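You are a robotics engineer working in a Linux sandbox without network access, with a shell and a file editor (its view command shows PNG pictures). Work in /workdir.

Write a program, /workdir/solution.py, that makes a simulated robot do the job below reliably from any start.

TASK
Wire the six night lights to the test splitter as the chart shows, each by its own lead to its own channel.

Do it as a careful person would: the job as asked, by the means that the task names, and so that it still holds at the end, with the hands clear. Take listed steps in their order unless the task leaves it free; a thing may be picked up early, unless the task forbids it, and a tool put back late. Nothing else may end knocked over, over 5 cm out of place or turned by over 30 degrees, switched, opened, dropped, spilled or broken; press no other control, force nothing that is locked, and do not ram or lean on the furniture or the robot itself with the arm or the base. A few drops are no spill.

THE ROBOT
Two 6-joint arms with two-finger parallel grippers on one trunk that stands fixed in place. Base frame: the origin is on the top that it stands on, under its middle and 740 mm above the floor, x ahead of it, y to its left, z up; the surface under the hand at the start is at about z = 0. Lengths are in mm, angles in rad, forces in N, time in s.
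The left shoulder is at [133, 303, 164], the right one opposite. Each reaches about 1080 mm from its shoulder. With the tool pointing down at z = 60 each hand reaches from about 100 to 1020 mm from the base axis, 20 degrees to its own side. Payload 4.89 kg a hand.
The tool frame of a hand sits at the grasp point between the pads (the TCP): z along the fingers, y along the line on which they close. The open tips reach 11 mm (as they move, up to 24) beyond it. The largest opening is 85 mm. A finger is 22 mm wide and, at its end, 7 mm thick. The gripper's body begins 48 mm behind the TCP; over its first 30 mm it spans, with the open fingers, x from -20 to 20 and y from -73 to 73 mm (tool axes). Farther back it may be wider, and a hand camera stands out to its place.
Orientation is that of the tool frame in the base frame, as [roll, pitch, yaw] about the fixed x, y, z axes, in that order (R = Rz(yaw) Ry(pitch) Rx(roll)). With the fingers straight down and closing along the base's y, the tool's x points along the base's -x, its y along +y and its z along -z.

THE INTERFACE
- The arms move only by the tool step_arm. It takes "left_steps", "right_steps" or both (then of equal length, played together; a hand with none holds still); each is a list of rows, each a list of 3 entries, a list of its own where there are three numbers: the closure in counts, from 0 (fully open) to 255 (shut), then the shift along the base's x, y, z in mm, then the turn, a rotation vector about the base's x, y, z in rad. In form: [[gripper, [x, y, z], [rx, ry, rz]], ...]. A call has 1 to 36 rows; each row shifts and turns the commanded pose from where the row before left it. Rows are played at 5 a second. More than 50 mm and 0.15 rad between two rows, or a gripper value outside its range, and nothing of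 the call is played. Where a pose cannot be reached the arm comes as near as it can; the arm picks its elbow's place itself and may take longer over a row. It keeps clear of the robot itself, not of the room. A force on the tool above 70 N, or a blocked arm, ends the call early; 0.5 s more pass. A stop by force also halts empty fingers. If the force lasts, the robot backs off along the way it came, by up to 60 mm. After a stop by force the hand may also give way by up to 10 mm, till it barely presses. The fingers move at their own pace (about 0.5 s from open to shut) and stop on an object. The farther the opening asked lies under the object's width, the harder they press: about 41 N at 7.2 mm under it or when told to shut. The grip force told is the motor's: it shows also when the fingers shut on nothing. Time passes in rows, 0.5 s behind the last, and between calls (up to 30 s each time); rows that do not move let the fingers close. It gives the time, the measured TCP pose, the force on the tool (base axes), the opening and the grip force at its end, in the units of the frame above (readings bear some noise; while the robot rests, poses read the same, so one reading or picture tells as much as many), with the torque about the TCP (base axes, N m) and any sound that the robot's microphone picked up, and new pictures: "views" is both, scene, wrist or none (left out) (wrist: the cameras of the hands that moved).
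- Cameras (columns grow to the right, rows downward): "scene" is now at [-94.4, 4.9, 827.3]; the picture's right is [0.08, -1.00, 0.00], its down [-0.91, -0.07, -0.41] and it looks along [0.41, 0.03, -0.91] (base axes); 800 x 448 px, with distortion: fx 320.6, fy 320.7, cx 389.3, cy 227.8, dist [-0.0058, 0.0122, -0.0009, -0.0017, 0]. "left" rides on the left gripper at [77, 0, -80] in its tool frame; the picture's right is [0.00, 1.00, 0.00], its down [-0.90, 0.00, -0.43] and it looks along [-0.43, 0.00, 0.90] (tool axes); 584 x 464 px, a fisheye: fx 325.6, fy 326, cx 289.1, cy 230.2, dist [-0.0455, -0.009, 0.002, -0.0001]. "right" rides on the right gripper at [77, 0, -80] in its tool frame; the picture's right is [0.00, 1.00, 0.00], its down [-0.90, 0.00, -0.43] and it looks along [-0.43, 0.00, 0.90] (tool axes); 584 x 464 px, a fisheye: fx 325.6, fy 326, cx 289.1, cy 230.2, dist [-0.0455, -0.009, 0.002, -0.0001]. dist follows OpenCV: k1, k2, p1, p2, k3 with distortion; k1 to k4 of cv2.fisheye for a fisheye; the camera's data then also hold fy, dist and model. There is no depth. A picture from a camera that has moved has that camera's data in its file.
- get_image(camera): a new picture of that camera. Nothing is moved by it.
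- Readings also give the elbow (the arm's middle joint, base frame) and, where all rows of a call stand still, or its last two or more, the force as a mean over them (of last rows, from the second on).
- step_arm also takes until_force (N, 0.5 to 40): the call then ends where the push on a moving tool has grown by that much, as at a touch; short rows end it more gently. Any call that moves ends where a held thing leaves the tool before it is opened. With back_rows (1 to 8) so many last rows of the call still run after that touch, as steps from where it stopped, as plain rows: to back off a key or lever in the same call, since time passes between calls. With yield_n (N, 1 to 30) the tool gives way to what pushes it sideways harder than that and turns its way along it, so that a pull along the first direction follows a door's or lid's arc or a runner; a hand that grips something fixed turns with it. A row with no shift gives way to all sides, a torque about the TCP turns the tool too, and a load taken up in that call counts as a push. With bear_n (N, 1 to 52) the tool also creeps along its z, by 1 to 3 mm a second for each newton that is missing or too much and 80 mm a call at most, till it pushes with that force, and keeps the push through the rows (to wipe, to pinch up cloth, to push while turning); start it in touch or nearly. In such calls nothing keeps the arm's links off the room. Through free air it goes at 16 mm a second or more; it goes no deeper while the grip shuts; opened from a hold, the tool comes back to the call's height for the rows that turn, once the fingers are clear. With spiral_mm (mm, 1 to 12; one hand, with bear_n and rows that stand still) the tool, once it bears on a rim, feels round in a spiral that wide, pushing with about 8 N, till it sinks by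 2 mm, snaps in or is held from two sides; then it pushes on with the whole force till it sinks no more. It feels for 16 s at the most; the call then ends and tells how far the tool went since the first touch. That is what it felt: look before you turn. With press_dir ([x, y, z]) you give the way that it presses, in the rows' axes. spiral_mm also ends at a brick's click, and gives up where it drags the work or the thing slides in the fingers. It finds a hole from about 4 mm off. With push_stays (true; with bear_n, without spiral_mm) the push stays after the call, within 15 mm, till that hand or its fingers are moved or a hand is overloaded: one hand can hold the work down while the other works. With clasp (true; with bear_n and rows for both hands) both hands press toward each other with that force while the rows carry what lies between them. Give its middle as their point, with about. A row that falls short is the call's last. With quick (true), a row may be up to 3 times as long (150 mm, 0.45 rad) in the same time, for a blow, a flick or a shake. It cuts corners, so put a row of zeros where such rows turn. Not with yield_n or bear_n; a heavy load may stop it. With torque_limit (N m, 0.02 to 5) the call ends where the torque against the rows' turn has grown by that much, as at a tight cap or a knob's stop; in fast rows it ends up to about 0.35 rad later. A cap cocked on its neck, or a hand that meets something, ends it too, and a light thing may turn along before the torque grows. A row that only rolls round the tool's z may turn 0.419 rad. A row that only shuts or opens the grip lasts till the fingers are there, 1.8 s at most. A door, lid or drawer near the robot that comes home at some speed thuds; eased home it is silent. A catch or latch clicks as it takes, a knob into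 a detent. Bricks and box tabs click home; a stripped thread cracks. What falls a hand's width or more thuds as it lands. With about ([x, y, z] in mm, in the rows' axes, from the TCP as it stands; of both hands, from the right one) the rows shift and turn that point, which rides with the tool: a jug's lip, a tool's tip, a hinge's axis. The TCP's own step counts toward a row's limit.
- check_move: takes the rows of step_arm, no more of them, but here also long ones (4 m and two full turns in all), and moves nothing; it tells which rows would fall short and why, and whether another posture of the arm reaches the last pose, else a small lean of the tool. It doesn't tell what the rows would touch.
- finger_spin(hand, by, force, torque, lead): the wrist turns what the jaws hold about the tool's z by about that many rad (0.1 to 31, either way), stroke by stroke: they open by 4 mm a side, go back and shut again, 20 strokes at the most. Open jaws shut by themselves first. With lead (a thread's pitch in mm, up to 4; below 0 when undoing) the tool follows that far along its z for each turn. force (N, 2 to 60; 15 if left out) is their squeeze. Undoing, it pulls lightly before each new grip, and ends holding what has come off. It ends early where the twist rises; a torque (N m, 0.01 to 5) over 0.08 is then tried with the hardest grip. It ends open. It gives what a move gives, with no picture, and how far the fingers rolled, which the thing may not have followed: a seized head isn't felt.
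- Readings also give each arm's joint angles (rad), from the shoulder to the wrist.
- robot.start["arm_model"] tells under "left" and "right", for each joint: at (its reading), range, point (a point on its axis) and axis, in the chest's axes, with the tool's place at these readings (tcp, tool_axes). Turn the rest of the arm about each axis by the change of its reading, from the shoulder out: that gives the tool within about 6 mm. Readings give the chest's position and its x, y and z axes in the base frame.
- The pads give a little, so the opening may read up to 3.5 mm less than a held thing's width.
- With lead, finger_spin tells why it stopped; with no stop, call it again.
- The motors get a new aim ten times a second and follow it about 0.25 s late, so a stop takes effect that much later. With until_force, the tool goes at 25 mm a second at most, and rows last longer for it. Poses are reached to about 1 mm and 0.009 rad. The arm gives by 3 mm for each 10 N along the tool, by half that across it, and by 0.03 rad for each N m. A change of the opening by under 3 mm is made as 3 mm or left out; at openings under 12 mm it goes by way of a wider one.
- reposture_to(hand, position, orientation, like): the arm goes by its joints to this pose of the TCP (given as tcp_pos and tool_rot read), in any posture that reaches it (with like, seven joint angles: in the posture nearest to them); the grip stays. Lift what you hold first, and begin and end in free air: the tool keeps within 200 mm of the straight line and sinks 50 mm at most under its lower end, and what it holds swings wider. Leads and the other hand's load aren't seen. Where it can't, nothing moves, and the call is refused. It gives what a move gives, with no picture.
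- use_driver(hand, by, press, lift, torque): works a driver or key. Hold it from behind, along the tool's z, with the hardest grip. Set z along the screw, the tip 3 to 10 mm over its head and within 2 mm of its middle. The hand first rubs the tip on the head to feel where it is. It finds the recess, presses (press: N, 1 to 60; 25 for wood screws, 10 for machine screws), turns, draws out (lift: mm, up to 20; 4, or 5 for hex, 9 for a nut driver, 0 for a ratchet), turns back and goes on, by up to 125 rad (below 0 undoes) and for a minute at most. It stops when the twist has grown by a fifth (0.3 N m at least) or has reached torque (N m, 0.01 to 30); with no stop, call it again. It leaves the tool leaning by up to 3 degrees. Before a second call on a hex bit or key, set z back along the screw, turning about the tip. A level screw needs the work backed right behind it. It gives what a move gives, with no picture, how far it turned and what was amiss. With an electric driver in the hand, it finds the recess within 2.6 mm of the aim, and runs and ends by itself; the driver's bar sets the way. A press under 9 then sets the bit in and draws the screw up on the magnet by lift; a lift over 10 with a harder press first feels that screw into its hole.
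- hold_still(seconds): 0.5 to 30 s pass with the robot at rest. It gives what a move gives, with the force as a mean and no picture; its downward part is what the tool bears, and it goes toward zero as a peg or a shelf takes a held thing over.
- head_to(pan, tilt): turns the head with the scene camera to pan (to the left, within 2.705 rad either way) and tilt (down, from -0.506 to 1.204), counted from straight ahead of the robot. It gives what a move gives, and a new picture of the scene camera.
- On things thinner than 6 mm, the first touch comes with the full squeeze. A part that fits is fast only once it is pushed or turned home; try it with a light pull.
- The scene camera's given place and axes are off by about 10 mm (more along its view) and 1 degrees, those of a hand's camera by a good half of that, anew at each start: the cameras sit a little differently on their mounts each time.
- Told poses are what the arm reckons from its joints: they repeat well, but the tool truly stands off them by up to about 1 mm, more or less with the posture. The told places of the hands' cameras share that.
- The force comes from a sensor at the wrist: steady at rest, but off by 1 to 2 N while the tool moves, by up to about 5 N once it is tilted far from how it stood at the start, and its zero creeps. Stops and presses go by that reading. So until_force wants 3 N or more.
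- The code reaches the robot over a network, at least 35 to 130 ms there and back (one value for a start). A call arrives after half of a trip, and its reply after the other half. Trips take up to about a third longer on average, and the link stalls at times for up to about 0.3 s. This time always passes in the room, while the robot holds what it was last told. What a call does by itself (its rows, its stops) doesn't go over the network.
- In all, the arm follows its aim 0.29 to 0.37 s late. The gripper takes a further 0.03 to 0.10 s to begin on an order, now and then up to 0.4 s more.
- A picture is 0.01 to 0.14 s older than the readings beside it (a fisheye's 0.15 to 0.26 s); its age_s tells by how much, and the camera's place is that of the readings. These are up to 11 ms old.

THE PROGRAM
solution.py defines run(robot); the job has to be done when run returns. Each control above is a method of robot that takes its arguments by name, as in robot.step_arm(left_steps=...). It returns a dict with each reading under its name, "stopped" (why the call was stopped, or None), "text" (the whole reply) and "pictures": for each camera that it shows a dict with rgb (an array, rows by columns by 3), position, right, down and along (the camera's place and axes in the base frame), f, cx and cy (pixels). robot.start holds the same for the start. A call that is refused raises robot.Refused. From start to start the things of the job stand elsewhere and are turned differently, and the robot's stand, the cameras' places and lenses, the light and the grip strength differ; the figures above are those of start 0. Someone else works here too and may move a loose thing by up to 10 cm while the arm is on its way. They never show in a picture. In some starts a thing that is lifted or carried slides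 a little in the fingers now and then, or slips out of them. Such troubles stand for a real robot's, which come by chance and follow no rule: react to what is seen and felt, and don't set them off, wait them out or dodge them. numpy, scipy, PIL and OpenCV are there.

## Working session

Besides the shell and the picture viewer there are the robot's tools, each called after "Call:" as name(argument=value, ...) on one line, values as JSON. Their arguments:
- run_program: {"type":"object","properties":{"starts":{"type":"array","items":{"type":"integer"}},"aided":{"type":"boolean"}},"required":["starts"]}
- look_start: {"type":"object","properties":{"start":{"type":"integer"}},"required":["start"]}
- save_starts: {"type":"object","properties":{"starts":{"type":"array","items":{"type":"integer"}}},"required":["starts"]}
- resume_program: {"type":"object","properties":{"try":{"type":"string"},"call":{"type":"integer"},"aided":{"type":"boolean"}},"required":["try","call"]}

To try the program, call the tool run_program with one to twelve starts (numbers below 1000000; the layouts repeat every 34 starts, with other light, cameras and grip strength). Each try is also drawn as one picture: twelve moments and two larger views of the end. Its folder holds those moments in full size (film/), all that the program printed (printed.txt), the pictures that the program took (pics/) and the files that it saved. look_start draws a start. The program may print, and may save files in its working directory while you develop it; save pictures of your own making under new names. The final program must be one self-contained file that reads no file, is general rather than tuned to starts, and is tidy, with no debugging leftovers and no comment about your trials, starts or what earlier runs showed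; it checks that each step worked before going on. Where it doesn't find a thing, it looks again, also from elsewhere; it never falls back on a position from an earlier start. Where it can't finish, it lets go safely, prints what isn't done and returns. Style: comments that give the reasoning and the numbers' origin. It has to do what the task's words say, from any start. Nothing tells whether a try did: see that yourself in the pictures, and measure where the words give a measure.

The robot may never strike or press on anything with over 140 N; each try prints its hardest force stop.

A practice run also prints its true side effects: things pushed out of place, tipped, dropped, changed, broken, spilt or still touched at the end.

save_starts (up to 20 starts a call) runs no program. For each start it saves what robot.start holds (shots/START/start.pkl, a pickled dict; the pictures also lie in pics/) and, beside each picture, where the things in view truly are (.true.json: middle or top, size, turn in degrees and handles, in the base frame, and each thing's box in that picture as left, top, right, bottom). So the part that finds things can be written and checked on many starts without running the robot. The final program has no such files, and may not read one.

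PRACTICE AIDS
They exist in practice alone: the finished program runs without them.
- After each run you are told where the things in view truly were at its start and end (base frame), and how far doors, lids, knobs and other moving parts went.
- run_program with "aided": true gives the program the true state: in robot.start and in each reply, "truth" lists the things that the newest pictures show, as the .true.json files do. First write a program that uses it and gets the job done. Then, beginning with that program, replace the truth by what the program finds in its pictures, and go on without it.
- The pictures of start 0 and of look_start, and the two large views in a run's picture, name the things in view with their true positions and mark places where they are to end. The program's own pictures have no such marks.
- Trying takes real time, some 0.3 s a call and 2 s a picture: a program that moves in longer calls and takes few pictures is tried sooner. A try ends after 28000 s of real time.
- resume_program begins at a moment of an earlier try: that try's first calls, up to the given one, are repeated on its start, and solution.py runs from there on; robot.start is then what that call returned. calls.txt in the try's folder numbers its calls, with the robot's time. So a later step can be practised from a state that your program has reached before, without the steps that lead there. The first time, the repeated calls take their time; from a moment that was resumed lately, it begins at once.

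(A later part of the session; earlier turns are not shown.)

```bash
cd /workdir && cat src/o_bench.py
```

```text
KINDS = ("flat", "round")
PLUG_SCORE = 0.55          # plugs score 0.7 to 0.9, crossing cords up to 0.45
GRAZE = 12                 # square mm of lead under the fingertips that do no harm
TAUT_SPAN = 250.0          # between sockets farther apart, a loop in the cord pulls it tight


class Bench:
    """What is known of the work, and the choices that follow from it.  All costs share one rough scale."""

    def __init__(self, arms, rail, chart):
        self.arms, self.rail, self.chart, self.mat = arms, rail, chart, None
        self.colours = {socket: colour for colour, sockets in chart.items() for socket in sockets}
        self.feet = np.array([TRUNK] + [arm.base for arm in arms])
        # Sockets with a plug in; those where it was heard to snap; those where nothing has cast doubt on that.
        self.seated, self.snapped, self.fast = set(), set(), set()
        self.plugs = {colour: [] for colour in chart}     # the loose ones
        self.misses = {colour: [] for colour in chart}    # where a hold brought no plug in, or None
        self.landings = {colour: [] for colour in chart}  # where a far plug was meant to land
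        self.felt = {colour: [] for colour in chart}      # place and kind of plugs that looked like the other kind
        self.hooked = set()                               # leads that rode along on another, or held the hand back

    def socket(self, colour, kind):
        return self.chart[colour][KINDS.index(kind)]

    def far_socket(self, socket):
        """The socket for the other end of the same lead."""
        return sum(self.chart[self.colours[socket]]) - socket

    def note_plug(self, socket, snapped):
        for known in (self.seated, self.snapped, self.fast) if snapped else (self.seated,):
            known.add(socket)

    def note_empty(self, socket):
        for known in (self.seated, self.snapped, self.fast):
            known.discard(socket)

    def loose(self, colour):
        return [kind for kind in KINDS if self.socket(colour, kind) not in self.seated]

    def unfinished(self):
        return [colour for colour in self.chart if self.loose(colour)]

    def begun(self):
        return [colour for colour in self.chart if len(self.loose(colour)) == 1]

    def find_plugs(self, colour):
        """The loose plugs of one lead that the mat shows, the flat one first.

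        The robot's feet have black and white parts, and a seated plug shows up to 30 mm off its place.
        """
        kinds = self.loose(colour)
        seated = self.rail.point(SOCKET_U[list(self.seated.intersection(self.chart[colour]))], BODY_HALF, PLUG_Z)
        found = [plug for plug in self.mat.plugs(colour) if plug.score > PLUG_SCORE
                 and all(norm(self.feet - plug.centre) > 110) and all(norm(seated - plug.centre) > 40)]
        for plug, (place, kind) in itertools.product(found, self.felt[colour]):
            if norm(plug.centre - place) < 20:
                plug.kind, plug.flatness = kind, 1 if kind == "flat" else -1
        found = sorted(found[:len(kinds)], key=lambda plug: -plug.flatness)
        if len(found) == len(kinds):              # a flat plug in shade or on its edge would pass for round
            for plug, kind in zip(found, kinds):
                plug.kind = kind
        return found

    def update_plugs(self, colour):
        """What is out of view is taken to lie still.  Nobody else moves a lead by over 100 mm."""
        before, found = self.plugs[colour], self.find_plugs(colour)
        if before and found and all(norm(old.centre - new.centre) > 100 for old in before for new in found):
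            self.hooked.add(colour)
        self.plugs[colour] = found or before

    def forget(self, colour):
        self.plugs[colour], self.felt[colour] = [], []
        self.mat.shares[colour][:] = 0

    def loop(self, colour):
        """About where a lead lies once both ends are in: half an ellipse of the cord's length."""
        ends = SOCKET_U[list(self.chart[colour])]
        half = max(np.ptp(ends) / 2, 45)          # the stiff cord bends no tighter
        depth = np.sqrt(2 * (CORD_LENGTH / np.pi) ** 2 - half ** 2)
        angles = np.linspace(0, np.pi, 40)
        return self.rail.point(ends.mean() + half * np.cos(angles), SEATED_LENGTH + depth * np.sin(angles), 0)

    def covers(self, line, colours, blur=55):
        """How far a cord along this line gets in the way of the plugs by which these leads are taken next."""
        return sum(np.exp(-(norm(line - plug.centre).min() / blur) ** 2)
                   for colour in colours for plug in self.plugs[colour][:1])

    def next_lead(self):
        """Finish a lead that has one end in, unless its loop would bury a plug: that one comes first.

        Two half-wired leads on one side of the splitter would get hooked into each other.  A lead
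        that is hooked into a half-wired one has to come out before that closes round it.
        """
        todo, begun = self.unfinished(), self.begun()
        sides = {colour: SOCKET_U[self.socket(colour, "round")] > 0 for colour in todo}

        def cost(colour):
            others = [other for other in todo if other != colour]
            stuck = 20 * (len(self.misses[colour]) // 3)
            if colour in begun:
                return stuck + 2 * self.covers(self.loop(colour), others)
            mates = [other for other in others if sides[other] == sides[colour]]
            outlet = self.rail.point(SOCKET_U[self.socket(colour, "flat")], np.arange(30, 120, 10), 0)
            threat = sum((1 if other in begun else 0.2) * self.covers(self.loop(other), [colour]) for other in others)
            hemmed_in = all(self.covered(spot) > GRAZE for spot in self.plug_spots(colour))
            return (stuck + 1.5 - min(threat, 1.2) + 2 * self.covers(outlet, others) + 2 * hemmed_in
                    + self.covers(self.loop(colour), mates) + 10 * len(set(mates) & set(begun)))

        best = min(todo, key=cost)
        if best in begun:
            close_by = self.mat.distance([best]) < 4
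            for colour in todo:
                if colour in self.hooked and colour not in begun and np.any(self.mat.shares[colour][close_by] > 0.5):
                    best = colour
        self.hooked.discard(best)
        return best

    def plug_spots(self, colour):
        return [Spot(plug.kind, plug, plug.centre + shift * heading(plug.yaw), plug.yaw, gap, 0.4 * rank + 0.45 * tight)
                for plug in self.plugs[colour]
                for rank, shift in enumerate(GRIP_SHIFTS) for tight, gap in enumerate(GRIP_GAPS)]

    def cord_spots(self, colour):
        """Best is the cord a little behind a plug, facing it.  The grip may kink it, which tips a flat plug over."""
        spots = []
        for point, yaw in self.mat.strands(colour):
            near = min(self.plugs[colour], key=lambda plug: norm(plug.centre - point),
                       default=Plug("round", point + 200 * UP, 0))
            ahead = near.centre - point
            cost = 20 + abs(norm(ahead) - 55) / 20 + 6 * (near.kind == "flat")
            spots += [Spot(near.kind, None, point, facing, 5.0, cost + 4 * (ahead @ heading(facing) < 0))
                      for facing in (yaw, yaw + np.pi)]
        return spots

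    def covered(self, spot):
        return self.mat.in_the_way(spot.point, spot.yaw, spot.width, spot.opening)

    def holds(self, colour):
        """Every way to take this lead that has room for the hand.

        The flat plug goes in first, as the far plug may roll over while it is laid, which does no harm
        to a round one.  The last resort is the cord or, if one end is in, to pull that out and lay the lead again.
        """
        holds = [self.seated_hold(arm, socket, tilt)
                 for socket, arm, tilt in itertools.product(self.seated & set(self.chart[colour]), self.arms, TILTS)
                 if serves(arm, self.rail, socket, tilt)]
        # A fingertip may graze a cord, and tread on one (90 square mm) only when much else has failed.
        allowed = GRAZE + 15 * len(self.misses[colour] + self.landings[colour][1:])
        for spot in self.plug_spots(colour) + ([] if colour in self.begun() else self.cord_spots(colour)):
            covered = self.covered(spot)
            round_first = spot.kind == "round" and colour not in self.begun()
            for arm, tilt in itertools.product(self.arms, TILTS) if covered <= allowed else ():
                hold = Hold(arm, colour, spot, tilt)
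                if spot.plug and serves(arm, self.rail, self.socket(colour, spot.kind), tilt):
                    hold.socket = self.socket(colour, spot.kind)
                if (arm.may_reach(hold.pose) and arm.may_reach(hold.hover)
                        and is_clear(self.rail, self.seated, hold.pose, spot.opening)
                        and is_clear(self.rail, self.seated, hold.hover, FULL_OPENING)):
                    hold.cost += 0.1 * covered + (10 + 3 * round_first if hold.socket is None else 12 * round_first)
                    holds.append(hold)
        for hold in holds:
            repeats = sum(miss is not None and norm(miss - hold.spot.point) < 25 for miss in self.misses[colour])
            hold.cost += 2.5 * repeats ** 2
        return holds

    def seated_hold(self, arm, socket, tilt=0.0, by_sleeve=False):
        """The hold on a plug that stands in its socket, with an opening that the next plug leaves room for."""
        kind, yaw = KINDS[socket >= len(PORT_U)], self.rail.yaw
        at = functools.partial(self.rail.point, SOCKET_U[socket])
        if by_sleeve:                             # the pads begin 4 mm behind the body, and open wider than it
            spot = Spot(kind, None, at(2 * BODY_HALF + 4 + FINGER_HALF, SOCKET_Z), yaw, 9.0, 0)
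        else:
            spot = Spot(kind, Plug(kind, at(BODY_HALF, SOCKET_Z), yaw), at(BODY_HALF - GRIP_SHIFTS[0], SOCKET_Z),
                        yaw, min(GRIP_GAPS), 14)
        hold = Hold(arm, self.colours[socket], spot, tilt)
        hold.socket, hold.origin = socket, grip_pose(at(100, PLUG_Z), yaw, tilt)
        return hold

    def pull_limit(self, colour):
        """A free lead drags with under 2 N.  One that stays hooked is pulled harder each time."""
        return min(6 + 3 * len(self.misses[colour]), 18)

    def place_cost(self, room, colour, points, yaw, socket):
        """How bad it is if a plug comes to lie at one of these points; also the arms that can then put it in."""
        u, d = self.rail.local(points)
        takers = [arm for arm in self.arms if serves(arm, self.rail, socket)
                  and any(arm.may_reach(grip_pose(points.mean(0), yaw, tilt), 25) for tilt in TILTS[:3:2])]
        bases = min(norm(points - arm.base).min() for arm in self.arms)
        if not takers or np.abs(u).max() > RAIL_HALF - 15 or d.min() < 95 or d.max() > MAT_D[-1] - 30 or bases < 150:
            return np.inf, takers
        loops = sum(np.exp(-(norm(self.loop(other) - points.mean(0)).min() / 40) ** 2)
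                    for other in self.unfinished() if other != colour)
        # Close to a base, whether a plug can be taken hangs on which way it happens to point.
        cramped = 1 - max(ramp(norm(points - arm.base).min(), 200, 290) for arm in takers) * ramp(bases, 120, 230)
        # The fingers need 25 mm about the plug's axis, and the landing is good to 12 mm sideways.
        crowded = 1 - ramp(sample(room, cells(self.rail, points)).min(), 10, 45)
        return 10 * crowded + 5 * cramped + 1.5 * loops, takers

    def tracks(self, arm, colour, end, socket):
        """The tracks by which this arm can come to its end pose, the best first; the far plug is for socket."""
        room, apart, tracks = self.mat.room(colour), self.mat.distance(set(self.begun()) - {colour}), []
        others = [other for other in self.unfinished() if other != colour]
        across = SOCKET_U[socket] - self.rail.local(end[:3])[0]
        for veer, bend in itertools.product(np.radians(np.arange(-60, 61, 15)), np.radians(np.arange(-120, 121, 20))):
            track = Track(end, veer, bend)
            landing, yaw = track.points[-5::2], track.yaws[-1]    # it lands up to 40 mm short
            cost, takers = self.place_cost(room, colour, landing, yaw, socket)
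            if (abs(veer + bend) > 2.4 or cost == np.inf or not all(map(arm.may_reach, track.poses(arm)))
                    or min(norm(track.points - other.base).min() for other in self.arms) < 115):
                continue
            # The wrist will turn the far plug to the rail one way or the other.  The wrong way round
            # for the side of its socket leaves a loop in the cord.
            looped = np.mean([(taker.unwind(pose(landing[1], yaw + error))[3] < yaw + error - np.pi) == (across > 0)
                              for taker in takers for error in (-0.5, 0.5)])
            places = cells(self.rail, track.points)
            track.cost = (cost + looped * (12 if abs(across) > TAUT_SPAN else 2)
                          + 2 * np.mean(sample(room, places[-13:-5]) < 25)        # a kinked cord lands shorter still
                          + 8 * (1 - ramp(sample(apart, places[14:]).min(), 5, 40))   # half-wired leads mustn't cross
                          + sum(6 * np.exp(-(norm(landing[-1] - tried) / 80) ** 2) for tried in self.landings[colour])
                          + 1.5 * self.covers(track.points, others, 25) + 0.6 * abs(veer) + 0.2 * abs(bend)
                          + norm(landing[1] - self.rail.point(SOCKET_U[socket], 0, 0)) / 110)
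            tracks.append(track)
        return sorted(tracks, key=lambda track: track.cost)

    def free_places(self, hold):
        """Poses in which the hand may set its end of the lead down, the best first."""
        room, ahead, places = self.mat.room(hold.colour), heading(self.rail.yaw), []
        socket = self.socket(hold.colour, hold.spot.kind)
        far = self.far_socket(socket)
        for u, d in itertools.product(range(-300, 301, 25), range(120, 260, 25)):
            point = self.rail.point(u, d, PLUG_Z if hold.spot.plug else CORD_RADIUS)
            target = grip_pose(point, self.rail.yaw, hold.tilt)
            points = point + np.outer([-10, 10] if hold.spot.plug else [0, 25, 50], ahead)
            cost = self.place_cost(room, hold.colour, points, self.rail.yaw, socket)[0] + d / 100
            taut = far in self.seated and np.hypot(u - SOCKET_U[far], d - SEATED_LENGTH) > TAUT_SPAN
            in_reach = all(hold.arm.may_reach(at_height(target, z), 5) for z in (target[2], CARRY_Z))
            if cost < np.inf and in_reach and not taut:
                places.append((cost + abs(u - SOCKET_U[socket]) / 300, target))
        return [target for _, target in sorted(places, key=lambda place: place[0])]
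```

```bash
cd /workdir && cat src/p_job.py
```

```text
STAGE_GAPS = (12.0, 24.0)  # from this far off, the socket shows past the held plug's tip
# Aims about a socket's middle: sideways, up, and degrees of leaning back.  The arm lands about 0.5 mm
# off, anew each time.  A flat plug finds its way from 1 mm sideways, 1.5 mm in height and 8 degrees.
# One that lay on a cord sits high; one whose tail was raised points down, its tip 1.8 mm lower per 10 degrees.
SEARCH = ((0, 0, 0), (0, 0, 0), (0, 1.8, 10), (0, -1.8, 0), (0, 1.8, 0), (1.2, 0, 0), (-1.2, 0, 0), (0, 3.6, 20),
          (0, -3.6, 0), (0, 3.6, 0), (0, -5.4, 0))
FIRMEST = 40               # the most that until_force takes; the stop comes some 5 N later
MAX_STEPS = 80             # twelve do the job if nothing is in the way


class Job:
    def __init__(self, robot):
        self.robot = robot
        self.arms = [Arm(robot, "left"), Arm(robot, "right")]
        self.bench, self.rail, self.focus = None, None, -70.0     # focus: the u at which the work goes on
        self.slips, self.presses, self.inspected = set(), collections.Counter(), False

    def give_way_to(self, arm):
        for other in self.arms:
            if other is not arm:
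                other.park()

    def look_from(self, arm, target):
        """Take this arm's open hand to a pose for a picture; None if it can't go."""
        self.give_way_to(arm)
        way = arm.way_to(target)
        if not arm.can_reach(*way):
            return None
        arm.set_opening(FULL_OPENING)
        arm.parked = False
        arm.move(*way, look=True)
        return arm.view()

    def get_bearings(self):
        """Read the chart and find the rail with the head, then measure the rail with a hand."""
        for arm in self.arms:
            arm.park()
        chart = None
        for pan, tilt in ((0.45, 1.05), (0.0, 1.05), (0.8, 0.95), (-0.4, 1.05)):
            view = View(self.robot.head_to(pan=pan, tilt=tilt)["pictures"]["scene"])
            rough = find_rail(view)
            chart = chart or read_chart(view, rough)
            if not chart:
                continue
            # Leaning back, the hand sees the sockets past its fingertips from well before the face.
            for u, arm in itertools.product((0, -90, -180, 120), self.arms[::-1]):
                target = pose(rough.point(u, 70, 115), rough.yaw, np.radians(20))
                close = arm.may_reach(target, 10) and self.look_from(arm, target)
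                self.rail = close and fit_rail(close, rough)
                if self.rail:
                    self.bench = Bench(self.arms, self.rail, chart)
                    return
        raise Setback("the rail and its chart weren't found")

    def scan(self, arm, target):
        """Bring the mat up to date from this pose; False if the arm can't go there."""
        view = arm.may_reach(target) and self.look_from(arm, target)
        if view:
            self.bench.mat = Mat(view, self.rail, arm.finger_tips(), self.bench.mat)
        return bool(view)

    def survey(self, colours, most):
        """Look from high up, from the focus outward, till a plug of each of these leads is known."""
        stations = [(abs(u - self.focus) + 500 * arm.parked + 2 * (d - 100), arm,
                     pose(self.rail.point(u, d, 280), self.rail.yaw, np.radians(-15)))
                    for u, d in ((-200, 100), (-70, 100), (70, 100), (220, 100), (-150, 220), (150, 220))
                    for arm in self.arms]
        for _, arm, target in sorted(stations, key=lambda station: station[0]):
            if self.scan(arm, target):
                for colour in colours:
                    self.bench.update_plugs(colour)
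                most -= 1
                if most == 0 or all(self.bench.plugs[colour] for colour in colours):
                    return

    def plan(self, colour, loyalty, failed):
        """The best hold on this lead that its arm really reaches, with the way on from there.

        loyalty favours the hold that the hand is over already; failed gathers those out of reach.
        """
        bench = self.bench

        @functools.cache
        def tracks(arm, socket):
            """A lead is laid whenever its other plug is loose."""
            far = bench.far_socket(socket)
            return None if far in bench.seated else bench.tracks(arm, colour, socket_pose(self.rail, socket, 0.0), far)

        def laying(arm, socket):
            laid = tracks(arm, socket)
            return 0 if laid is None else min([track.cost - 4 for track in laid[:1]] + [15])

        def cost(hold):
            """A lead that is only moved now still has to be laid later, by either arm."""
            layers, socket = self.arms if hold.socket is None else [hold.arm], bench.socket(colour, hold.spot.kind)
            return hold.cost + min(laying(arm, socket) for arm in layers) - loyalty * hold.is_under_hand()

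        for hold in sorted(bench.holds(colour), key=cost):
            if len(failed) < 60 and not any(map(hold.is_like, failed)):
                if self.find_way(hold, hold.socket is not None and tracks(hold.arm, hold.socket) or []):
                    return hold
                failed.append(hold)
        raise Setback(f"no hold on the {colour} lead is in reach")

    def find_way(self, hold, tracks):
        """Settle the hold's way to its socket, by one of these tracks if possible, or to a free place."""
        arm, bench, spot = hold.arm, self.bench, hold.spot
        self.give_way_to(arm)
        taking = [*arm.way_to(hold.hover), hold.pose, at_height(hold.pose, CARRY_Z)]
        if not arm.can_reach(*taking):
            return False
        if hold.socket is None:
            far, ends = bench.far_socket(bench.socket(hold.colour, spot.kind)), bench.free_places(hold)[:9:2]
            choices = [([end], track) for end in ends if far not in bench.seated
                       for track in bench.tracks(arm, hold.colour, end, far)[:1]] + [([end], None) for end in ends]
        else:
            gap = STAGE_GAPS[0] + TIP_END - BODY_HALF + norm(spot.point - spot.plug.centre)
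            ends = [socket_pose(self.rail, hold.socket, hold.tilt, gap) for gap in (gap, -6)]
            choices = [(ends, track) for track in tracks[:6] + [None]]
        for ends, track in choices:
            arrival = at_height(ends[0], ARRIVAL_Z)
            if track:
                lift = [arm.within_reach(at_height(hold.pose, z)) for z in (220, 350, HANG_Z)] + track.poses(arm)[:1]
            else:                                 # a leaning hand passes its own base best upright
                middle = (arm.unwind(taking[-1]) + arm.unwind(arrival)) / 2
                lift = [arm.within_reach(middle * [1, 1, 1, 1, 0])] if hold.tilt else []
            if arm.can_reach(*taking, *lift, *(track.poses(arm)[2::2] if track else []), arrival, *ends):
                hold.lift, hold.track, hold.end = lift, track, ends[-1]
                return True
        return False

    def close_in(self, colour):
        """Someone may move a lead meanwhile, so a hold on it counts only once seen from right over it."""
        bench, failed = self.bench, []
        if not bench.plugs[colour]:
            self.survey([colour], 4)
        hold = self.plan(colour, 0, failed)
        for look in range(5):
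            if hold.socket in bench.seated:
                self.look_from(hold.arm, hold.hover)
                return hold
            if not self.scan(hold.arm, hold.hover):
                break
            self.focus = self.rail.local(hold.spot.point)[0]
            bench.plugs[colour] = bench.find_plugs(colour)
            if hold.spot.plug and not bench.plugs[colour]:
                self.survey([colour], 3)
            hold = self.plan(colour, 2 + 4 * look, failed)
            if hold.is_under_hand():
                return hold
        raise Setback(f"no hold on the {colour} lead was confirmed")

    def advance(self, hold):
        """One step on a lead: put a plug in, or lay the lead where that can be done."""
        arm, bench = hold.arm, self.bench
        self.take(hold)
        bench.fast.discard(hold.socket)
        if not hold.spot.plug or arm.width < SLEEVE_WIDTH + 1:
            hold.check()
        elif hold.socket not in bench.seated:
            felt = hold.kind_in_hand()
            if felt not in (None, hold.spot.kind):
                bench.felt[hold.colour].append((hold.spot.plug.centre, "round" if felt == "round" else "flat"))
                if felt == "on edge":
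                    self.topple(hold)
                raise Setback(f"the {hold.colour} plug in the fingers is {felt}")
            if bench.misses[hold.colour] or not felt:
                self.press_flat(hold)
        bench.forget(hold.colour)
        try:
            hold.check()                          # a plug that still sits askew is taken to a free place
            if hold.socket is not None:
                hold.note_tip()
            if hold.socket in bench.seated:
                self.pull_out(hold)
            self.carry(hold, at_height(arm.pose(), CARRY_Z), *hold.lift)
            if hold.track:
                hold.check()
                bench.landings[hold.colour].append(hold.track.points[-1])
                self.focus = self.rail.local(hold.track.points[-1])[0]
                arm.move(*hold.track.poses(arm)[1:], step=30)
            if hold.socket is None:
                self.set_down(hold, hold.end)
            else:
                self.plug_in(hold)
        except Setback:
            if arm.is_shut() and hold.socket not in bench.seated:
                self.set_down(hold)
            raise

    @staticmethod
    def take(hold):
        arm = hold.arm
        arm.set_opening(hold.spot.opening)
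        # The fingers narrow on the way.  Cords may hang in the air up to the sockets' height.
        arm.move(at_height(hold.pose, CARRY_Z), at_height(hold.pose, hold.pose[2] + 26), step=20)
        arm.feel(hold.pose, 6, 5)
        if arm.point[2] > hold.pose[2] + 3.5:
            raise Setback("a finger came down on something")
        arm.work_fingers(0)

    @staticmethod
    def press_flat(hold):
        """Take a plug anew that a kinked cord may have propped up at its tail or on one side.

        Held lightly and too high, it turns level against the table with some 15 N, and the pads slide
        down it with 25 N.  The arm gives by 9 mm under that, and the pads have 2 mm left to the table.
        On a round plug they must begin below its axis, or they wedge on it.
        """
        arm, extra = hold.arm, 6 if hold.spot.kind == "flat" else 3
        arm.work_fingers(hold.spot.opening)
        arm.move(at_height(hold.pose, hold.pose[2] + extra))
        arm.work_fingers(hold.spot.width - 2)
        arm.press(-UP, extra + 2 + 9, FIRMEST)
        if arm.point[2] > hold.pose[2] + 2.5:     # they have stuck, too high for a sound hold
            arm.work_fingers(hold.spot.opening)
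            arm.feel(hold.pose, 6, 5)
        arm.work_fingers(0)

    def topple(self, hold):
        """Brush the top of a flat plug that stands on its edge.  A twisted cord lets it fall to one side only."""
        arm, side = hold.arm, (-1) ** len(self.bench.misses[hold.colour])
        arm.work_fingers(arm.width + 8)
        arm.move(arm.shifted(12 * UP))
        arm.feel(arm.shifted(20 * side * beside(hold.spot.yaw)), 5, 4)

    def carry(self, hold, *targets):
        """Move with a lead in hand, and stop if it is caught on another."""
        try:
            hold.arm.move(*targets, step=35, until_force=self.bench.pull_limit(hold.colour))
        except Setback:
            self.bench.hooked.add(hold.colour)
            raise

    def pull_out(self, hold):
        arm, pops = hold.arm, hold.arm.heard["pop"]
        arm.move(arm.shifted(-20 * heading(self.rail.yaw)), step=5)
        if arm.width < MORE_THAN_CORD:
            raise Setback("the fingers slid off a seated plug")
        self.bench.note_empty(hold.socket)
        arm.heard["pop"] = pops

    def set_down(self, hold, target=None):
        """Lay the held end at the target or a free place; if the cord holds the hand back, where it came from."""
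        arm = hold.arm
        if target is None:
            target = (self.bench.free_places(hold) or [hold.origin])[0]
        try:
            self.carry(hold, at_height(arm.pose(), max(arm.point[2], ARRIVAL_Z)), at_height(target, ARRIVAL_Z))
        except Setback:
            target = hold.origin
            arm.move(at_height(target, min(arm.point[2], ARRIVAL_Z)), step=20)
        arm.move(at_height(target, target[2] + 20), step=35)
        arm.feel(target, 5, 5)
        self.let_go(arm)

    @staticmethod
    def let_go(arm):
        """Open by 2.5 mm a side, which the next plug in the splitter leaves room for, and rise."""
        if arm.is_shut():
            arm.work_fingers(max(arm.width + 5.5, 14))
        arm.rise(HOVER_Z)

    def sight_socket(self, hold):
        """Bring the held plug before its socket and tell where the mouth is, as seen from there."""
        arm, rail = hold.arm, self.rail
        mouth = rail.point(SOCKET_U[hold.socket], 0, SOCKET_Z)
        stages = [hold.tip_at(mouth - gap * heading(rail.yaw), rail.yaw) for gap in STAGE_GAPS]
        # Coming straight down close to the face, the fingers stay inside the neighbours' cords.
        self.carry(hold, at_height(stages[0], ARRIVAL_Z))
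        hold.check()
        for stage, gap in zip(stages, STAGE_GAPS):
            if arm.feel(stage, 8, 5, look=True) and arm.point[2] > stage[2] + 3:
                raise Setback("something lies before the socket")
            seen = find_socket(arm.view(), rail, hold.socket, gap / 2)
            if seen is not None:
                rail.settle({hold.socket: (seen, 0.1)})
                return seen
        return mouth

    def plug_in(self, hold):
        """Push the held plug in till it snaps, and let go.  If it won't go in, the hand ends clear of the socket."""
        arm, mouth = hold.arm, self.sight_socket(hold)
        yaw, ahead, snaps = self.rail.yaw, heading(self.rail.yaw), arm.heard["snap"]

        def depth():
            return (arm.point + arm.axes.apply(hold.tip) - mouth) @ ahead

        def push(force, **options):
            arm.push(yaw, max(TIP_END - BODY_HALF - depth(), 0), force, **options)
            return arm.heard["snap"] > snaps

        def is_in_mouth():
            """The socket then keeps the tip from moving sideways."""
            before = arm.pose()
            caught = arm.feel(arm.shifted(3 * beside(yaw)), 4, 0.6)
            arm.move(before)
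            return caught

        for side, up, lean in SEARCH:
            hold.check()
            aim = hold.tip_at(mouth + side * beside(yaw) + up * UP - 5 * ahead, yaw, np.radians(lean))
            if arm.feel(aim, 6, 3):               # a finger has met the next plug's shoulder: go over it
                arm.move(arm.shifted(-2 * ahead), arm.shifted(10 * UP - 2 * ahead), at_height(aim, aim[2] + 10), step=8)
                arm.feel(aim, 8, 3)
            # Giving way sideways finds the mouth, but under a hard push it would cock the plug.
            home = push(12, yield_n=2) or push(19) or depth() > 1.5 and push(27)
            started = home or depth() > 0 and is_in_mouth()
            home = home or started and push(FIRMEST)
            # A plug that misses or is cocked stops the hand within 3 mm.  If the hand went on without a snap,
            # the plug has turned in the fingers; if it does so twice, the pads slide before it is home.
            slipped = depth() > 4.5
            if home or started and slipped and hold.socket in self.slips:
                self.bench.note_plug(hold.socket, home)
                self.presses[hold.socket], self.inspected = 0, False
                self.let_go(arm)
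                return
            arm.move(arm.shifted(-max(depth() + 8, 2) * ahead), step=8)
            if slipped:
                self.slips.add(hold.socket)
                break
        raise Setback(f"the {hold.colour} {hold.spot.kind} plug didn't go in")

    def press_home(self, socket):
        """Take a plug in doubt by its sleeve, which tells if it is there, and push on its shoulders."""
        bench = self.bench
        self.presses[socket] += 1
        holds = [bench.seated_hold(arm, socket, by_sleeve=True)
                 for arm in self.by_turn() if serves(arm, self.rail, socket)]
        hold = next((hold for hold in holds if self.look_from(hold.arm, hold.hover)), None)
        if hold is None:
            raise Setback("a plug in doubt is out of reach")
        arm, snaps = hold.arm, hold.arm.heard["snap"]
        self.take(hold)
        if arm.width < MORE_THAN_CORD:
            bench.note_empty(socket)
        else:
            arm.push(self.rail.yaw, TIP_END - BODY_HALF + 4, FIRMEST)
            bench.note_plug(socket, arm.heard["snap"] > snaps or socket in bench.snapped)
            if socket not in bench.fast:          # it is jammed: begin anew
                self.pull_out(hold)
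                self.set_down(hold)
                return
        arm.work_fingers(hold.spot.opening)
        self.let_go(arm)

    def by_turn(self):
        """The arms, the one at work first."""
        return sorted(self.arms, key=lambda arm: arm.parked)

    def inspect(self):
        """Look down on the sockets.  A plug that doesn't show is in doubt; after a pop that this
        doesn't explain, all are."""
        bench, missing = self.bench, set()
        for u in sorted((LIGHT_U[1], 0, LIGHT_U[4]), key=lambda u: u * np.sign(-self.focus)):
            near = {socket for socket in bench.seated if abs(SOCKET_U[socket] - u) < 100}
            station = pose(self.rail.point(u, -10, 200), self.rail.yaw, np.radians(-15))
            if near and any(self.scan(arm, station) for arm in self.by_turn()):
                missing |= {socket for socket in near if not bench.mat.filled(bench.colours[socket], socket)}
        popped = sum(arm.heard.pop("pop", 0) for arm in self.arms)
        bench.fast -= bench.seated if popped > len(missing) else missing
        self.inspected = True

    def wire(self):
        """One step on the lead whose turn it is."""
        bench, hold = self.bench, None
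        self.survey(bench.unfinished(), 3)
        colour = bench.next_lead()
        try:
            hold = self.close_in(colour)
            self.advance(hold)
        except Setback:
            bench.misses[colour].append(hold and hold.spot.point)
            raise
        if hold.socket is None:                   # moving a lead mustn't become a habit either
            bench.misses[colour].append(hold.spot.point)

    def step(self):
        """Do what is most pressing; False when nothing is left."""
        bench = self.bench
        doubtful = bench and [socket for socket in bench.seated - bench.fast if self.presses[socket] < 3]
        if not bench:
            self.get_bearings()
        elif doubtful:
            self.press_home(doubtful[0])
        elif any(arm.heard["pop"] for arm in self.arms) or not (bench.unfinished() or self.inspected):
            self.inspect()
        elif bench.unfinished():
            self.wire()
        else:
            return False
        return True

    def free_hands(self):
        for arm in self.arms:
            try:
                self.let_go(arm)
            except Setback as setback:
                print(f"The {arm.hand} hand isn't clear: {setback}.")

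    def report(self):
        if not self.bench:
            print("Not done: no lead is wired.")
            return
        left = [f"the {colour} lead's {kind} plug" for colour, sockets in self.bench.chart.items()
                for kind, socket in zip(KINDS, sockets) if socket not in self.bench.fast]
        print(f"Not done: {', '.join(left)}." if left else "All six lights are wired.")


def run(robot):
    job = Job(robot)
    for _ in range(MAX_STEPS):
        try:
            if not job.step():
                break
        except Setback as setback:
            print(f"Trying again: {setback}.")
            job.free_hands()
    job.report()
```

```bash
cd /workdir && cat src/z_dev.py src/b_rail.py src/c_mount.py src/d_sockets.py src/e_chart.py; cat tools/mat.py tools/sum.py tools/show.py; ls tools
```

```text
# ---------------------------------------------------------------- development wrapper
import sys as _sys, time as _time, re as _re, pickle as _pickle, traceback as _tb, builtins as _bi
_log = open('log.txt', 'w'); _T = {}; _clock = [0.0]; _n = [0]
np.set_printoptions(precision=2, suppress=True, linewidth=220)
def _L(*a): _bi.print(*a, file=_log, flush=True)
def print(*a, **k): _L('PRINT', *a); _bi.print(f'{_clock[0]:.0f}s', *a, **k)
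def _fmt(x):
    if isinstance(x, Hold): return f"<{x.arm.hand} {x.colour} {x.spot.kind if x.spot.plug else 'cord-'+x.spot.kind} ->{x.socket} at {x.pose[:3].round(1)} yaw {np.degrees(x.pose[3]):.0f} tilt {np.degrees(x.pose[4]):.0f} open {x.spot.opening} shift {(x.spot.point-x.spot.plug.centre)@heading(x.spot.yaw) if x.spot.plug else 0:.1f} cost {x.cost:.1f}" + (f" land {x.track.points[-1][:2].round()} tc{x.track.cost:.1f}" if x.track else '') + '>'
    if isinstance(x, Plug):
        t = _T.get(f'{x.colour} {x.kind} plug'); e = ''
        if t:
            d = x.centre - t['centre']; y = np.radians(t['yaw'] - 90); e = f" err[{d@heading(y):.1f},{d@beside(y):.1f},{np.degrees(wrap(x.yaw-y)):.0f}] z{t['centre'][2]:.0f}"
        return f"<{x.colour} {x.kind} {x.centre[:2].round()} {np.degrees(x.yaw):.0f} s{x.score:.2f}{e}>"
    if isinstance(x, Rail): return f'Rail({x.origin[0]:.2f},{x.origin[1]:.2f},{x.yaw:.5f})'
    if isinstance(x, Arm): return x.hand
    if isinstance(x, (Mat, View, Job, Bench)): return ''
    if isinstance(x, (list, tuple)): return '[' + ' '.join(map(_fmt, x[:6])) + ']'
    if isinstance(x, float): return f'{x:.2f}'
    return str(x).replace('\n', '')[:200]
def _wrap(owner, name, args=True):
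    f = owner[name] if isinstance(owner, dict) else getattr(owner, name)
    def g(*a, **k):
        r = f(*a, **k); _L(f'   = {name}', ' '.join(map(_fmt, a)) if args else '', '->', _fmt(r)); return r
    if isinstance(owner, dict): owner[name] = g
    else: setattr(owner, name, g)
_fp = Bench.find_plugs
def _fp2(b, colour):
    r = _fp(b, colour)
    for p in r: p.colour = colour
    return r
Bench.find_plugs = _fp2
for _f in ('find_plugs', 'next_lead'): _wrap(Bench, _f, False)
_wrap(Job, 'plan', False); _wrap(Mat, 'filled'); _wrap(Job, 'press_home')
class _Cap(BaseException): pass
_CAP = 1700
for _f in ('find_rail', 'fit_rail', 'read_chart', 'find_mount'): _wrap(globals(), _f, False)
class _Spy:
    def __init__(self, robot): self._r = robot; self.start = robot.start; self.Refused = robot.Refused
    def __getattr__(self, name):
        f = getattr(self._r, name)
        def g(**k):
            fr = _sys._getframe(1); names = []; loc = {}
            while fr and len(names) < 6:
                names.append(fr.f_code.co_name)
                for v in ('hold', 'mouth', 'tip', 'seen', 'socket'):
                    if v in fr.f_locals and v not in loc: loc[v] = fr.f_locals[v]
                fr = fr.f_back
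            if _clock[0] > _CAP: raise _Cap()
            if _MODE == 'weak' and 'push' in names and 'plug_in' in names and k.get('until_force', 0) > 8 and _n[0] < 130: k['until_force'] = 8
            if name == 'step_arm' and 'work_fingers' in names and 'take' in names: k['views'] = 'wrist'
            r = f(**k); _n[0] += 1; _clock[0] = r.get('clock', _clock[0])
            for t in r.get('truth') or []: _T[t['name']] = t
            who = '<'.join(n for n in names if n not in ('play', 'g', 'step', 'wire', 'run', '_run', 'advance', '<genexpr>', '<module>', '_run_code', '_run_module_as_main'))
            if name == 'check_move':
                if 'fall short' in r['text']: _L(f'#{_n[0]} check', who, _re.search(r'\(row.*?;', r['text'] + '(row ?;').group(0))
                return r
            h = 'left' if 'left_steps' in k else 'right'
            p = np.array(r[h + '_tcp_pos']); R = Rotation.from_euler('xyz', r[h + '_tool_rot'])
            s = f"#{_n[0]} {_clock[0]:.1f}s {who} {h[0]} {p} F{np.array(r[h+'_ft_force'])} w{r[h+'_width']}"
            if 'until_force' in k: s += f" uf{k['until_force']}"
            if r.get('stopped'): s += ' STOP' + ('' if 'as much as was asked' in r['stopped'] else ' !!' + r['stopped'])
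            if 'out of reach' in r['text']: s += ' !!REACH ' + _re.search('out of reach.*', r['text']).group(0)[40:]
            if r.get('heard'): s += f" HEARD {r['heard']}"
            if 'mouth' in loc and loc.get('hold') and loc['hold'].tip is not None and norm(p - loc['mouth']) < 80:
                s += f" tip{p + R.apply(loc['hold'].tip) - loc['mouth']} rot{np.degrees((R * tool_axes(0, loc['hold'].tilt).inv()).as_rotvec()).round(1)}"
            if r.get('pictures'):
                s += ' PIC'
                if loc.get('hold') and loc['hold'].spot.plug and r[h + '_width'] < 30:
                    pl = loc['hold']; t = next((t for t in r.get('truth') or [] if t['name'] == f'{pl.colour} {pl.spot.kind} plug'), None)
                    if t: s += f" inhand{R.inv().apply(t['centre'] - p).round(1)} tilt{t['tilt']}"
            _L(s); return r
        return g
_fs = find_socket
def find_socket(view, rail, socket, reach):
    r = _fs(view, rail, socket, reach)
    if reach > 4:
        st = np.arange(-reach, reach, FACE_STEP)
        _L('   = find_socket', socket, None if r is None else (r - rail.point(SOCKET_U[socket], 0, SOCKET_Z))[:2], round(float(face_match(view, rail, SOCKET_U[socket] + st, SOCKET_Z + st, socket < 6).max()), 2), _fmt(rail))
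    return r
_run = run
_MODES = {}; _MODE = None
_step = Job.step; _done = []
def _devstep(job):
    b = job.bench
    if _MODE == 'yank' and b and len(b.fast) == 4 and not _done:
        _done.append(1); s = min(b.fast); arm = next(a for a in job.by_turn() if serves(a, job.rail, s))
        h = b.seated_hold(arm, s); job.look_from(arm, h.hover); job.take(h); arm.move(arm.shifted(-40 * heading(job.rail.yaw)), step=5); job.let_go(arm); print('yanked', s)
    return _step(job)
Job.step = _devstep
def run(robot):
    global _MODE, _CAP
    _MODE = _MODES.get(robot.start['right_tcp_pos'][0]); pass
    try: _run(_Spy(robot))
    except _Cap: print('CAP')
    except Exception: _L(_tb.format_exc()); raise
def find_rail(view):
    """The rail in a head picture, to within 50 mm: a dark block with three wooden ones a side."""
    step = 3.0
    u, d = np.meshgrid(np.arange(-1100, 1100, step), np.arange(-350, 250, step))
    block_u, block_d = np.meshgrid(np.arange(-420, 421, step), np.arange(-57, 58, step))
    on_top = (block_d < 12) & (block_d > -30)     # tops and front faces, short of the figures
    lights = on_top & (np.abs(block_u[..., None] - LIGHT_U).min(-1) < 36)
    splitter = (block_d < 15) & (block_d > -52) & (np.abs(block_u) < 95)
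    around = ((block_d > 38) | (np.abs(block_u) > 395) & on_top
              | (block_d < -48) & (np.abs(block_u) > 250))
    best = (-np.inf, None)
    for yaw in np.radians(np.arange(-20, 20.1, 1.0)):
        frame = Rail(400.0, 200.0, yaw)
        rgb = view.colours(frame.point(u, d, RAIL_TOP - 4)) + 4
        bright = rgb.sum(-1)
        warmth = np.log(rgb[..., 0] / rgb[..., 2])
        wood = np.clip((warmth - 0.35) / 0.3, 0, 1) * (rgb[..., 0] > 1.15 * rgb[..., 1])
        dark = np.clip(2.0 - 2.5 * bright / np.percentile(bright, 75), 0, 1) * (1 - wood) * (bright > 13)
        score = sum(cv2.matchTemplate(image.astype(np.float32), weights.astype(np.float32), cv2.TM_CCORR)
                    for image, weights in ((wood, lights / lights.sum() - around / around.sum()
                                            - 0.5 * splitter / splitter.sum()),
                                           (dark, 0.5 * splitter / splitter.sum() - 0.3 * around / around.sum())))
        row, column = np.unravel_index(score.argmax(), score.shape)
        if score.max() > best[0]:
            x, y, _ = frame.point(u[0, column] - block_u[0, 0], d[row, 0] - block_d[0, 0], 0)
            best = (score.max(), Rail(x, y, yaw))
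    return best[1]


# The four edges of an open finger's pad that the hand camera sees against the room (tool frame).
PAD_EDGES = np.array([[[11.0, 48.95, 2.0], [11.0, 48.95, 7.0]], [[9.5, 48.2, 10.2], [9.5, 44.0, 10.15]],
                      [[6.5, 42.65, 11.85], [-6.5, 42.65, 11.85]], [[-10.7, 42.45, 6.0], [-10.7, 42.4, -23.0]]])
PAD_MIDDLE = np.array([0.0, 46.0, -5.0])
MOUNT_SPREAD = np.array([3.3, 3.3, 6.6, 0.007, 0.007, 0.007])   # of a hand camera about its told place


def outline_steps(grey, pixels, normals, reach):
    """How far along each normal the picture brightens fastest, and how fast."""
    steps = np.arange(-reach, reach + 0.01, 0.25)
    profile = sample(grey, pixels[:, None] + steps[:, None] * normals[:, None])
    slope = ndimage.gaussian_filter1d(profile, 3.0, axis=1, order=1, mode="nearest")
    peak = np.maximum(slope - 0.6 * slope.max(1, keepdims=True), 0) + 1e-9
    return peak @ steps / peak.sum(1), slope.max(1)


def find_mount(pictures, point, axes):
    """The hand camera's true seat, from where it sees its own open fingers.

    The fingers stay put in all of an arm's pictures, so each pixel's brightest value gives
    them a light ground.  point and axes are the tool's pose in the last picture.
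    """
    grey = np.max([np.asarray(picture["rgb"], np.float32).mean(-1) for picture in pictures], axis=0)
    edges = [np.linspace(*edge, int(norm(edge[1] - edge[0])) + 4) for edge in PAD_EDGES]
    local = np.concatenate([np.stack([line, line + (line[1] - line[0]) / 10, 0 * line + PAD_MIDDLE], 1)
                            for line in edges])
    outline = point + axes.apply(np.concatenate([local, local * [1, -1, 1]]).reshape(-1, 3)).reshape(-1, 3, 3)

    def seen(mount):
        pixels, ahead, middle = np.moveaxis(View(pictures[-1], mount).project(outline), 1, 0)
        normals = (ahead - pixels)[:, ::-1] * [1, -1] / norm(ahead - pixels)[:, None]
        return pixels, normals * np.sign(np.sum(normals * (pixels - middle), 1))[:, None]

    soft = np.sqrt(cv2.GaussianBlur(grey, (0, 0), 1.2))
    shifts = np.mgrid[-50:51:1.5, -50:51:1.5].reshape(2, -1).T
    guesses = []
    for along in np.arange(-21.0, 21.1, 1.5):
        pixels, normals = seen(np.array([0, 0, along, 0, 0, 0]))
        moved = pixels + shifts[:, None]
        contrast = np.minimum(sample(soft, moved + 2 * normals) - sample(soft, moved - 2 * normals), 3).mean(1)
        guesses.append((contrast.max(), along, pixels + shifts[contrast.argmax()], normals))
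    _, along, pixels, normals = max(guesses, key=lambda guess: guess[0])
    mount = np.array([0, 0, along, 0, 0, 0])
    for reach in (5.0, 3.0, 2.5):
        steps, strength = outline_steps(grey, pixels, normals, reach)
        found, weights = pixels + steps[:, None] * normals, np.clip(strength / 2, 0, 1)

        def misses(trial):
            return weights * np.sum((seen(trial)[0] - found) * normals, 1)

        # Neighbouring edge points err together, so each counts as good to only half a pixel.
        mount = least_squares(lambda trial: np.concatenate([np.arctan(2 * misses(trial)), trial / MOUNT_SPREAD]),
                              mount, x_scale=MOUNT_SPREAD).x
        pixels, normals = seen(mount)
    return mount, np.mean((weights > 0.5) & (np.abs(misses(mount)) < 0.7))


FACE_STEP = 0.4           # mm a pixel when the rail's face is unrolled


def socket_pattern(flat):
    """A socket as seen from the front: a dark hole, a thin light rim, and the face around."""
    u, z = np.meshgrid(np.arange(-22, 23) if flat else np.arange(-13, 14), np.arange(-13, 14))
    u, z = np.abs(u) * FACE_STEP, np.abs(z) * FACE_STEP
    outside = np.maximum(u - 7.0, z - 3.0) if flat else np.hypot(u, z) - 3.0
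    rim, hole = np.exp(-(outside / 0.7) ** 2), np.clip(-outside / 0.8, 0, 1)
    return (rim - 0.3 * hole if flat else 0.4 * rim - hole).astype(np.float32)


def face_match(view, rail, u, z, flat):
    """How much each place of the face, on the grid u by z, looks like a socket's middle."""
    pattern = socket_pattern(flat)
    u, z = (line[0] + FACE_STEP * (np.arange(len(line) + size - 1) - size // 2)
            for line, size in ((u, pattern.shape[1]), (z, pattern.shape[0])))
    grey = view.colours(rail.point(u[None], 0, z[:, None])).mean(-1)
    return cv2.matchTemplate(grey, pattern, cv2.TM_CCOEFF_NORMED)


def find_socket(view, rail, socket, reach):
    """A socket's middle, if it shows within reach of where the rail has it."""
    steps = np.arange(-reach, reach, FACE_STEP)
    match = face_match(view, rail, SOCKET_U[socket] + steps, SOCKET_Z + steps, socket < 6)
    if match.max() < 0.6:
        return None
    up, side = FACE_STEP * np.array(ndimage.center_of_mass(np.maximum(match - 0.85 * match.max(), 0))) - reach
    # A socket matches by about 0.8, a held plug's tip by up to 0.65: the farther off, the surer it must be.
    if match.max() < min(0.55 + 0.04 * np.hypot(up, side), 0.72):
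        return None
    return view.slide_to_height(rail.point(SOCKET_U[socket] + side, 0, SOCKET_Z + up), SOCKET_Z)


def fit_rail(view, rough):
    """The rail to under 1 mm, from all the sockets in a hand picture; None if too few show.

    The ports alone would fit one place along as well, so a light's socket has to be among them.
    """
    u, z = np.arange(-420, 420, FACE_STEP), np.arange(SOCKET_Z - 24, SOCKET_Z + 24, FACE_STEP)
    trials = np.mgrid[-40:40:1.0, -5:5:1.0, -0.08:0.08:0.004].reshape(3, -1, 1)
    best = (-np.inf, None)
    for depth in np.arange(-50, 51, 10):
        plane = rough.moved(0, depth)
        eye_u, eye_d = plane.local(view.position)
        socket_d = trials[1] + trials[2] * SOCKET_U
        stretch = eye_d / (eye_d - socket_d)      # along the line of sight, onto the unrolled plane
        pixels = np.stack([eye_u + stretch * (trials[0] + SOCKET_U - eye_u) - u[0],
                           view.position[2] + stretch * (SOCKET_Z - view.position[2]) - z[0]], -1) / FACE_STEP
        score = sum(np.maximum(sample(face_match(view, plane, u, z, flat), pixels[:, part]) - 0.3, 0).sum(1)
                    for flat, part in ((True, slice(6)), (False, slice(6, 12))))
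        if score.max() > best[0]:
            best = (score.max(), plane.moved(*trials[:, score.argmax(), 0]))
    rail = best[1]
    for reach in (3.0, 2.0):
        found = {socket: point for socket in range(12)
                 if (point := find_socket(view, rail, socket, reach)) is not None}
        if len(found) < 5 or max(found) < 6:
            return None
        # Far sockets are smaller in the picture and also seen more aslant.
        rail.settle({socket: (point, 0.3 * (norm(point - view.position) / 150) ** 2)
                     for socket, point in found.items()})
    return rail


CHART_D, CHART_LEAN = -90.0, np.radians(30)      # the chart's foot behind the rail's face, and its slope
# Its six cells (u, up the sheet): channels 1 to 3 down the left, 4 to 6 down the right.
CHART_CELLS = np.array([[u, w] for u in (137.0, -70.0) for w in (224.5, 160.0, 95.5)])
SWATCH_SIZE, ICON_SIZE, ICON_OFFSET = np.array([50, 6]), np.array([32, 32]), np.array([-55.5, 8.0])
# The printed swatches against the paper: log of brightness, of red / green and of blue / green.
SWATCHES = {"red": (-0.9, 1.0, 0.0), "yellow": (-0.4, 0.15, -1.0), "green": (-0.9, -0.7, -0.55),
            "blue": (-0.8, -0.45, 0.6), "black": (-1.5, 0.0, 0.05), "white": (0.0, 0.0, 0.05)}


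def log_colour(rgb):
    """Log of brightness, of red / green and of blue / green; light and shade move only the first."""
    logs = np.log(rgb + 6)
    return np.stack([logs.mean(-1), logs[..., 0] - logs[..., 1], logs[..., 2] - logs[..., 1]], -1)


def read_chart(view, rail):
    """{lead's colour: (channel's socket, light's socket)} from a head picture, or None.

    A swatch names the lead.  An icon has the colour of the figure on its light.
    """
    u, w = np.meshgrid(np.arange(-280.0, 280.0), np.arange(20.0, 340.0))
    sheet = log_colour(view.colours(rail.point(u, CHART_D - w * np.sin(CHART_LEAN), w * np.cos(CHART_LEAN))))
    middle = sheet[60:260, 130:430].reshape(-1, 3)
    paper = np.median(middle[middle[:, 0] > np.median(middle[:, 0])], axis=0)
    sheet -= paper
    swatches, icons = (cv2.blur(sheet, tuple(size)) for size in (SWATCH_SIZE, ICON_SIZE))
    places = CHART_CELLS - [u[0, 0], w[0, 0]] + np.mgrid[-70:71, -40:41].reshape(2, -1).T[:, None]
    ink = norm(sample(swatches, places)).sum(1) + norm(sample(icons, places + ICON_OFFSET)[..., 1:]).sum(1)
    places = places[ink.argmax()]
    unlike = norm(sample(swatches, places)[:, None] - np.array(list(SWATCHES.values())))
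    channels, leads = linear_sum_assignment(unlike)

    tints = sample(icons, places + ICON_OFFSET)[:, 1:]
    grid_u, grid_z = np.mgrid[-25:26, 65:115].reshape(2, -1)
    figures = (log_colour(view.colours(rail.point(LIGHT_U[:, None] + grid_u, FIGURE_D, grid_z))) - paper)[..., 1:]
    # The share of a figure's box in an icon's hue.  The white icon has none and takes the light that is left.
    along = np.einsum("lpc,ic->ilp", figures, tints / norm(tints)[:, None])
    alike = np.mean((along > 0.5) & (along > 0.95 * norm(figures)), axis=-1) * (norm(tints) > 0.15)[:, None]
    lights = linear_sum_assignment(-alike)[1]
    if unlike[channels, leads].max() > 0.9 or np.sort(alike[channels, lights])[1] < 0.1:
        return None
    return {list(SWATCHES)[lead]: (int(channel), 6 + int(light))
            for channel, lead, light in zip(channels, leads, lights)}


"""mat.py scale run:call[@x,y,w,h]..."""
import sys
exec(open('/workdir/tools/lib.py').read())
from show import picmap
from ov import railof
ims=[]
for a in sys.argv[2:]:
    crop=None
    if '@' in a: a,crop=a.split('@');crop=list(map(int,crop.split(',')))
    run,n=a.split(':');f=picmap(run)[int(n)];h=f.split('_')[-1]
    M=matof(load(f),mount(run,h),railof(run));P=[]
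    for c in M.shares:
        p=M.plugs(c);P+=[q for q in p if q.score>0.55]
        if c in('white','black'): print(a,c,[(q.kind,q.centre[:2].round().tolist(),round(float(q.score),2)) for q in p])
    for i in showmat(M,P): ims.append(i if not crop else i[crop[1]:crop[1]+crop[3],crop[0]:crop[0]+crop[2]])
cv2.imwrite('/workdir/v/m.png',mont(ims,2,float(sys.argv[1])))
"""sum.py run [from_s to_s]: one line per take"""
import sys,re
run=sys.argv[1];lo=float(sys.argv[2]) if len(sys.argv)>2 else 0;hi=float(sys.argv[3]) if len(sys.argv)>3 else 1e9
t=0;plan='';looks=0;cur=None;out=[]
for l in open(f'/workdir/runs/{run}/log.txt'):
    l=l.rstrip()
    m=re.match(r'#(\d+) ([\d.]+)s',l)
    if m: t=float(m.group(2));n=int(m.group(1))
    if not lo<=t<=hi: continue
    if '= plan' in l: plan=l.split('-> ',1)[1]
    if ' PIC' in l and 'look_from' in l: looks+=1
    if l.startswith('#') and 'work_fingers<take' in l:
        ih=re.search(r'w[\d.]+ PIC.*',l).group(0).replace(' PIC','')
        out.append(f"#{n} {t:.0f}s L{looks} {re.sub(r' open .* cost',' c',plan)} {ih}");looks=0
    elif l.startswith('#') and 'push<plug_in' in l and ' uf' in l and out:
        d=re.search(r'tip\[ *(\S+)',l);out[-1]+=f" |{re.search(r'uf(\d+)',l).group(1)}:{float(d.group(1)) if d else 0:.1f}"+('*' if 'snap' in l else '')+('POP' if 'pop' in l else '')
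    elif l.startswith('#') and 'press_flat' in l and out and ('feel<' in l or 'work_f' in l):
        m=re.search(r' [lr] \[.* (\S+) *\] F.* w([\d.]+)',l);out[-1]+=f" ~{'P' if 'press<' in l else 'f' if 'feel<' in l else 'w'}z{m.group(1)}/{m.group(2)}"+('S' if 'STOP' in l else '')+('!!' if '!!' in l else '')
    elif l.startswith('PRINT') or '!!' in l or ('HEARD' in l) or 'Error' in l: out.append(f'    {t:.0f}s '+l[:230])
print('\n'.join(out))
"""show.py run cols scale call[@x,y,w,h]... ; run:call also allowed; -1 = last"""
import sys,glob,re
sys.path.insert(0,'/workdir/tools')
from mont import mont
import cv2
def picmap(run):
    fs=[f for f in sorted(glob.glob(f'/workdir/runs/{run}/pics/*.png'),key=lambda f:int(f.split('/')[-1].split('_')[0])) if not f.split('/')[-1].startswith('000')]
    calls=[int(l.split()[0][1:]) for l in open(f'/workdir/runs/{run}/log.txt') if l.startswith('#') and ' PIC' in l]
    return dict(zip(calls,[f[:-4] for f in fs]))
if __name__=='__main__':
    ims=[]
    for n in sys.argv[4:]:
        r=sys.argv[1];crop=None
        if '@' in n: n,crop=n.split('@');crop=list(map(int,crop.split(',')))
        if ':' in n: r,n=n.split(':')
        m=picmap(r);n=max(m) if n=='-1' else int(n)
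        i=cv2.imread(m[n]+'.png')
        if crop: i=i[crop[1]:crop[1]+crop[3],crop[0]:crop[0]+crop[2]].copy()
        cv2.putText(i,f'{r[4:]} {n}',(5,14),0,0.45,(255,0,255),1);ims.append(i)
    cv2.imwrite('/workdir/v/m.png',mont(ims,int(sys.argv[2]),float(sys.argv[3])))
ba.py
build.sh
cam.py
exp_base.py
exp_level.py
exp_level2.py
exp_round.py
exp_tip.py
exp_topple.py
head.py
last.py
lib.py
mat.py
mock.py
mont.py
ov.py
relay.py
show.py
slid.py
slip.py
sum.py
t_bench.py
t_cmp.py
t_filled.py
t_reg.py
t_slide.py
t_slide2.py
t_soft.py
t_soft2.py
t_under.py
tab.py
why.py
```

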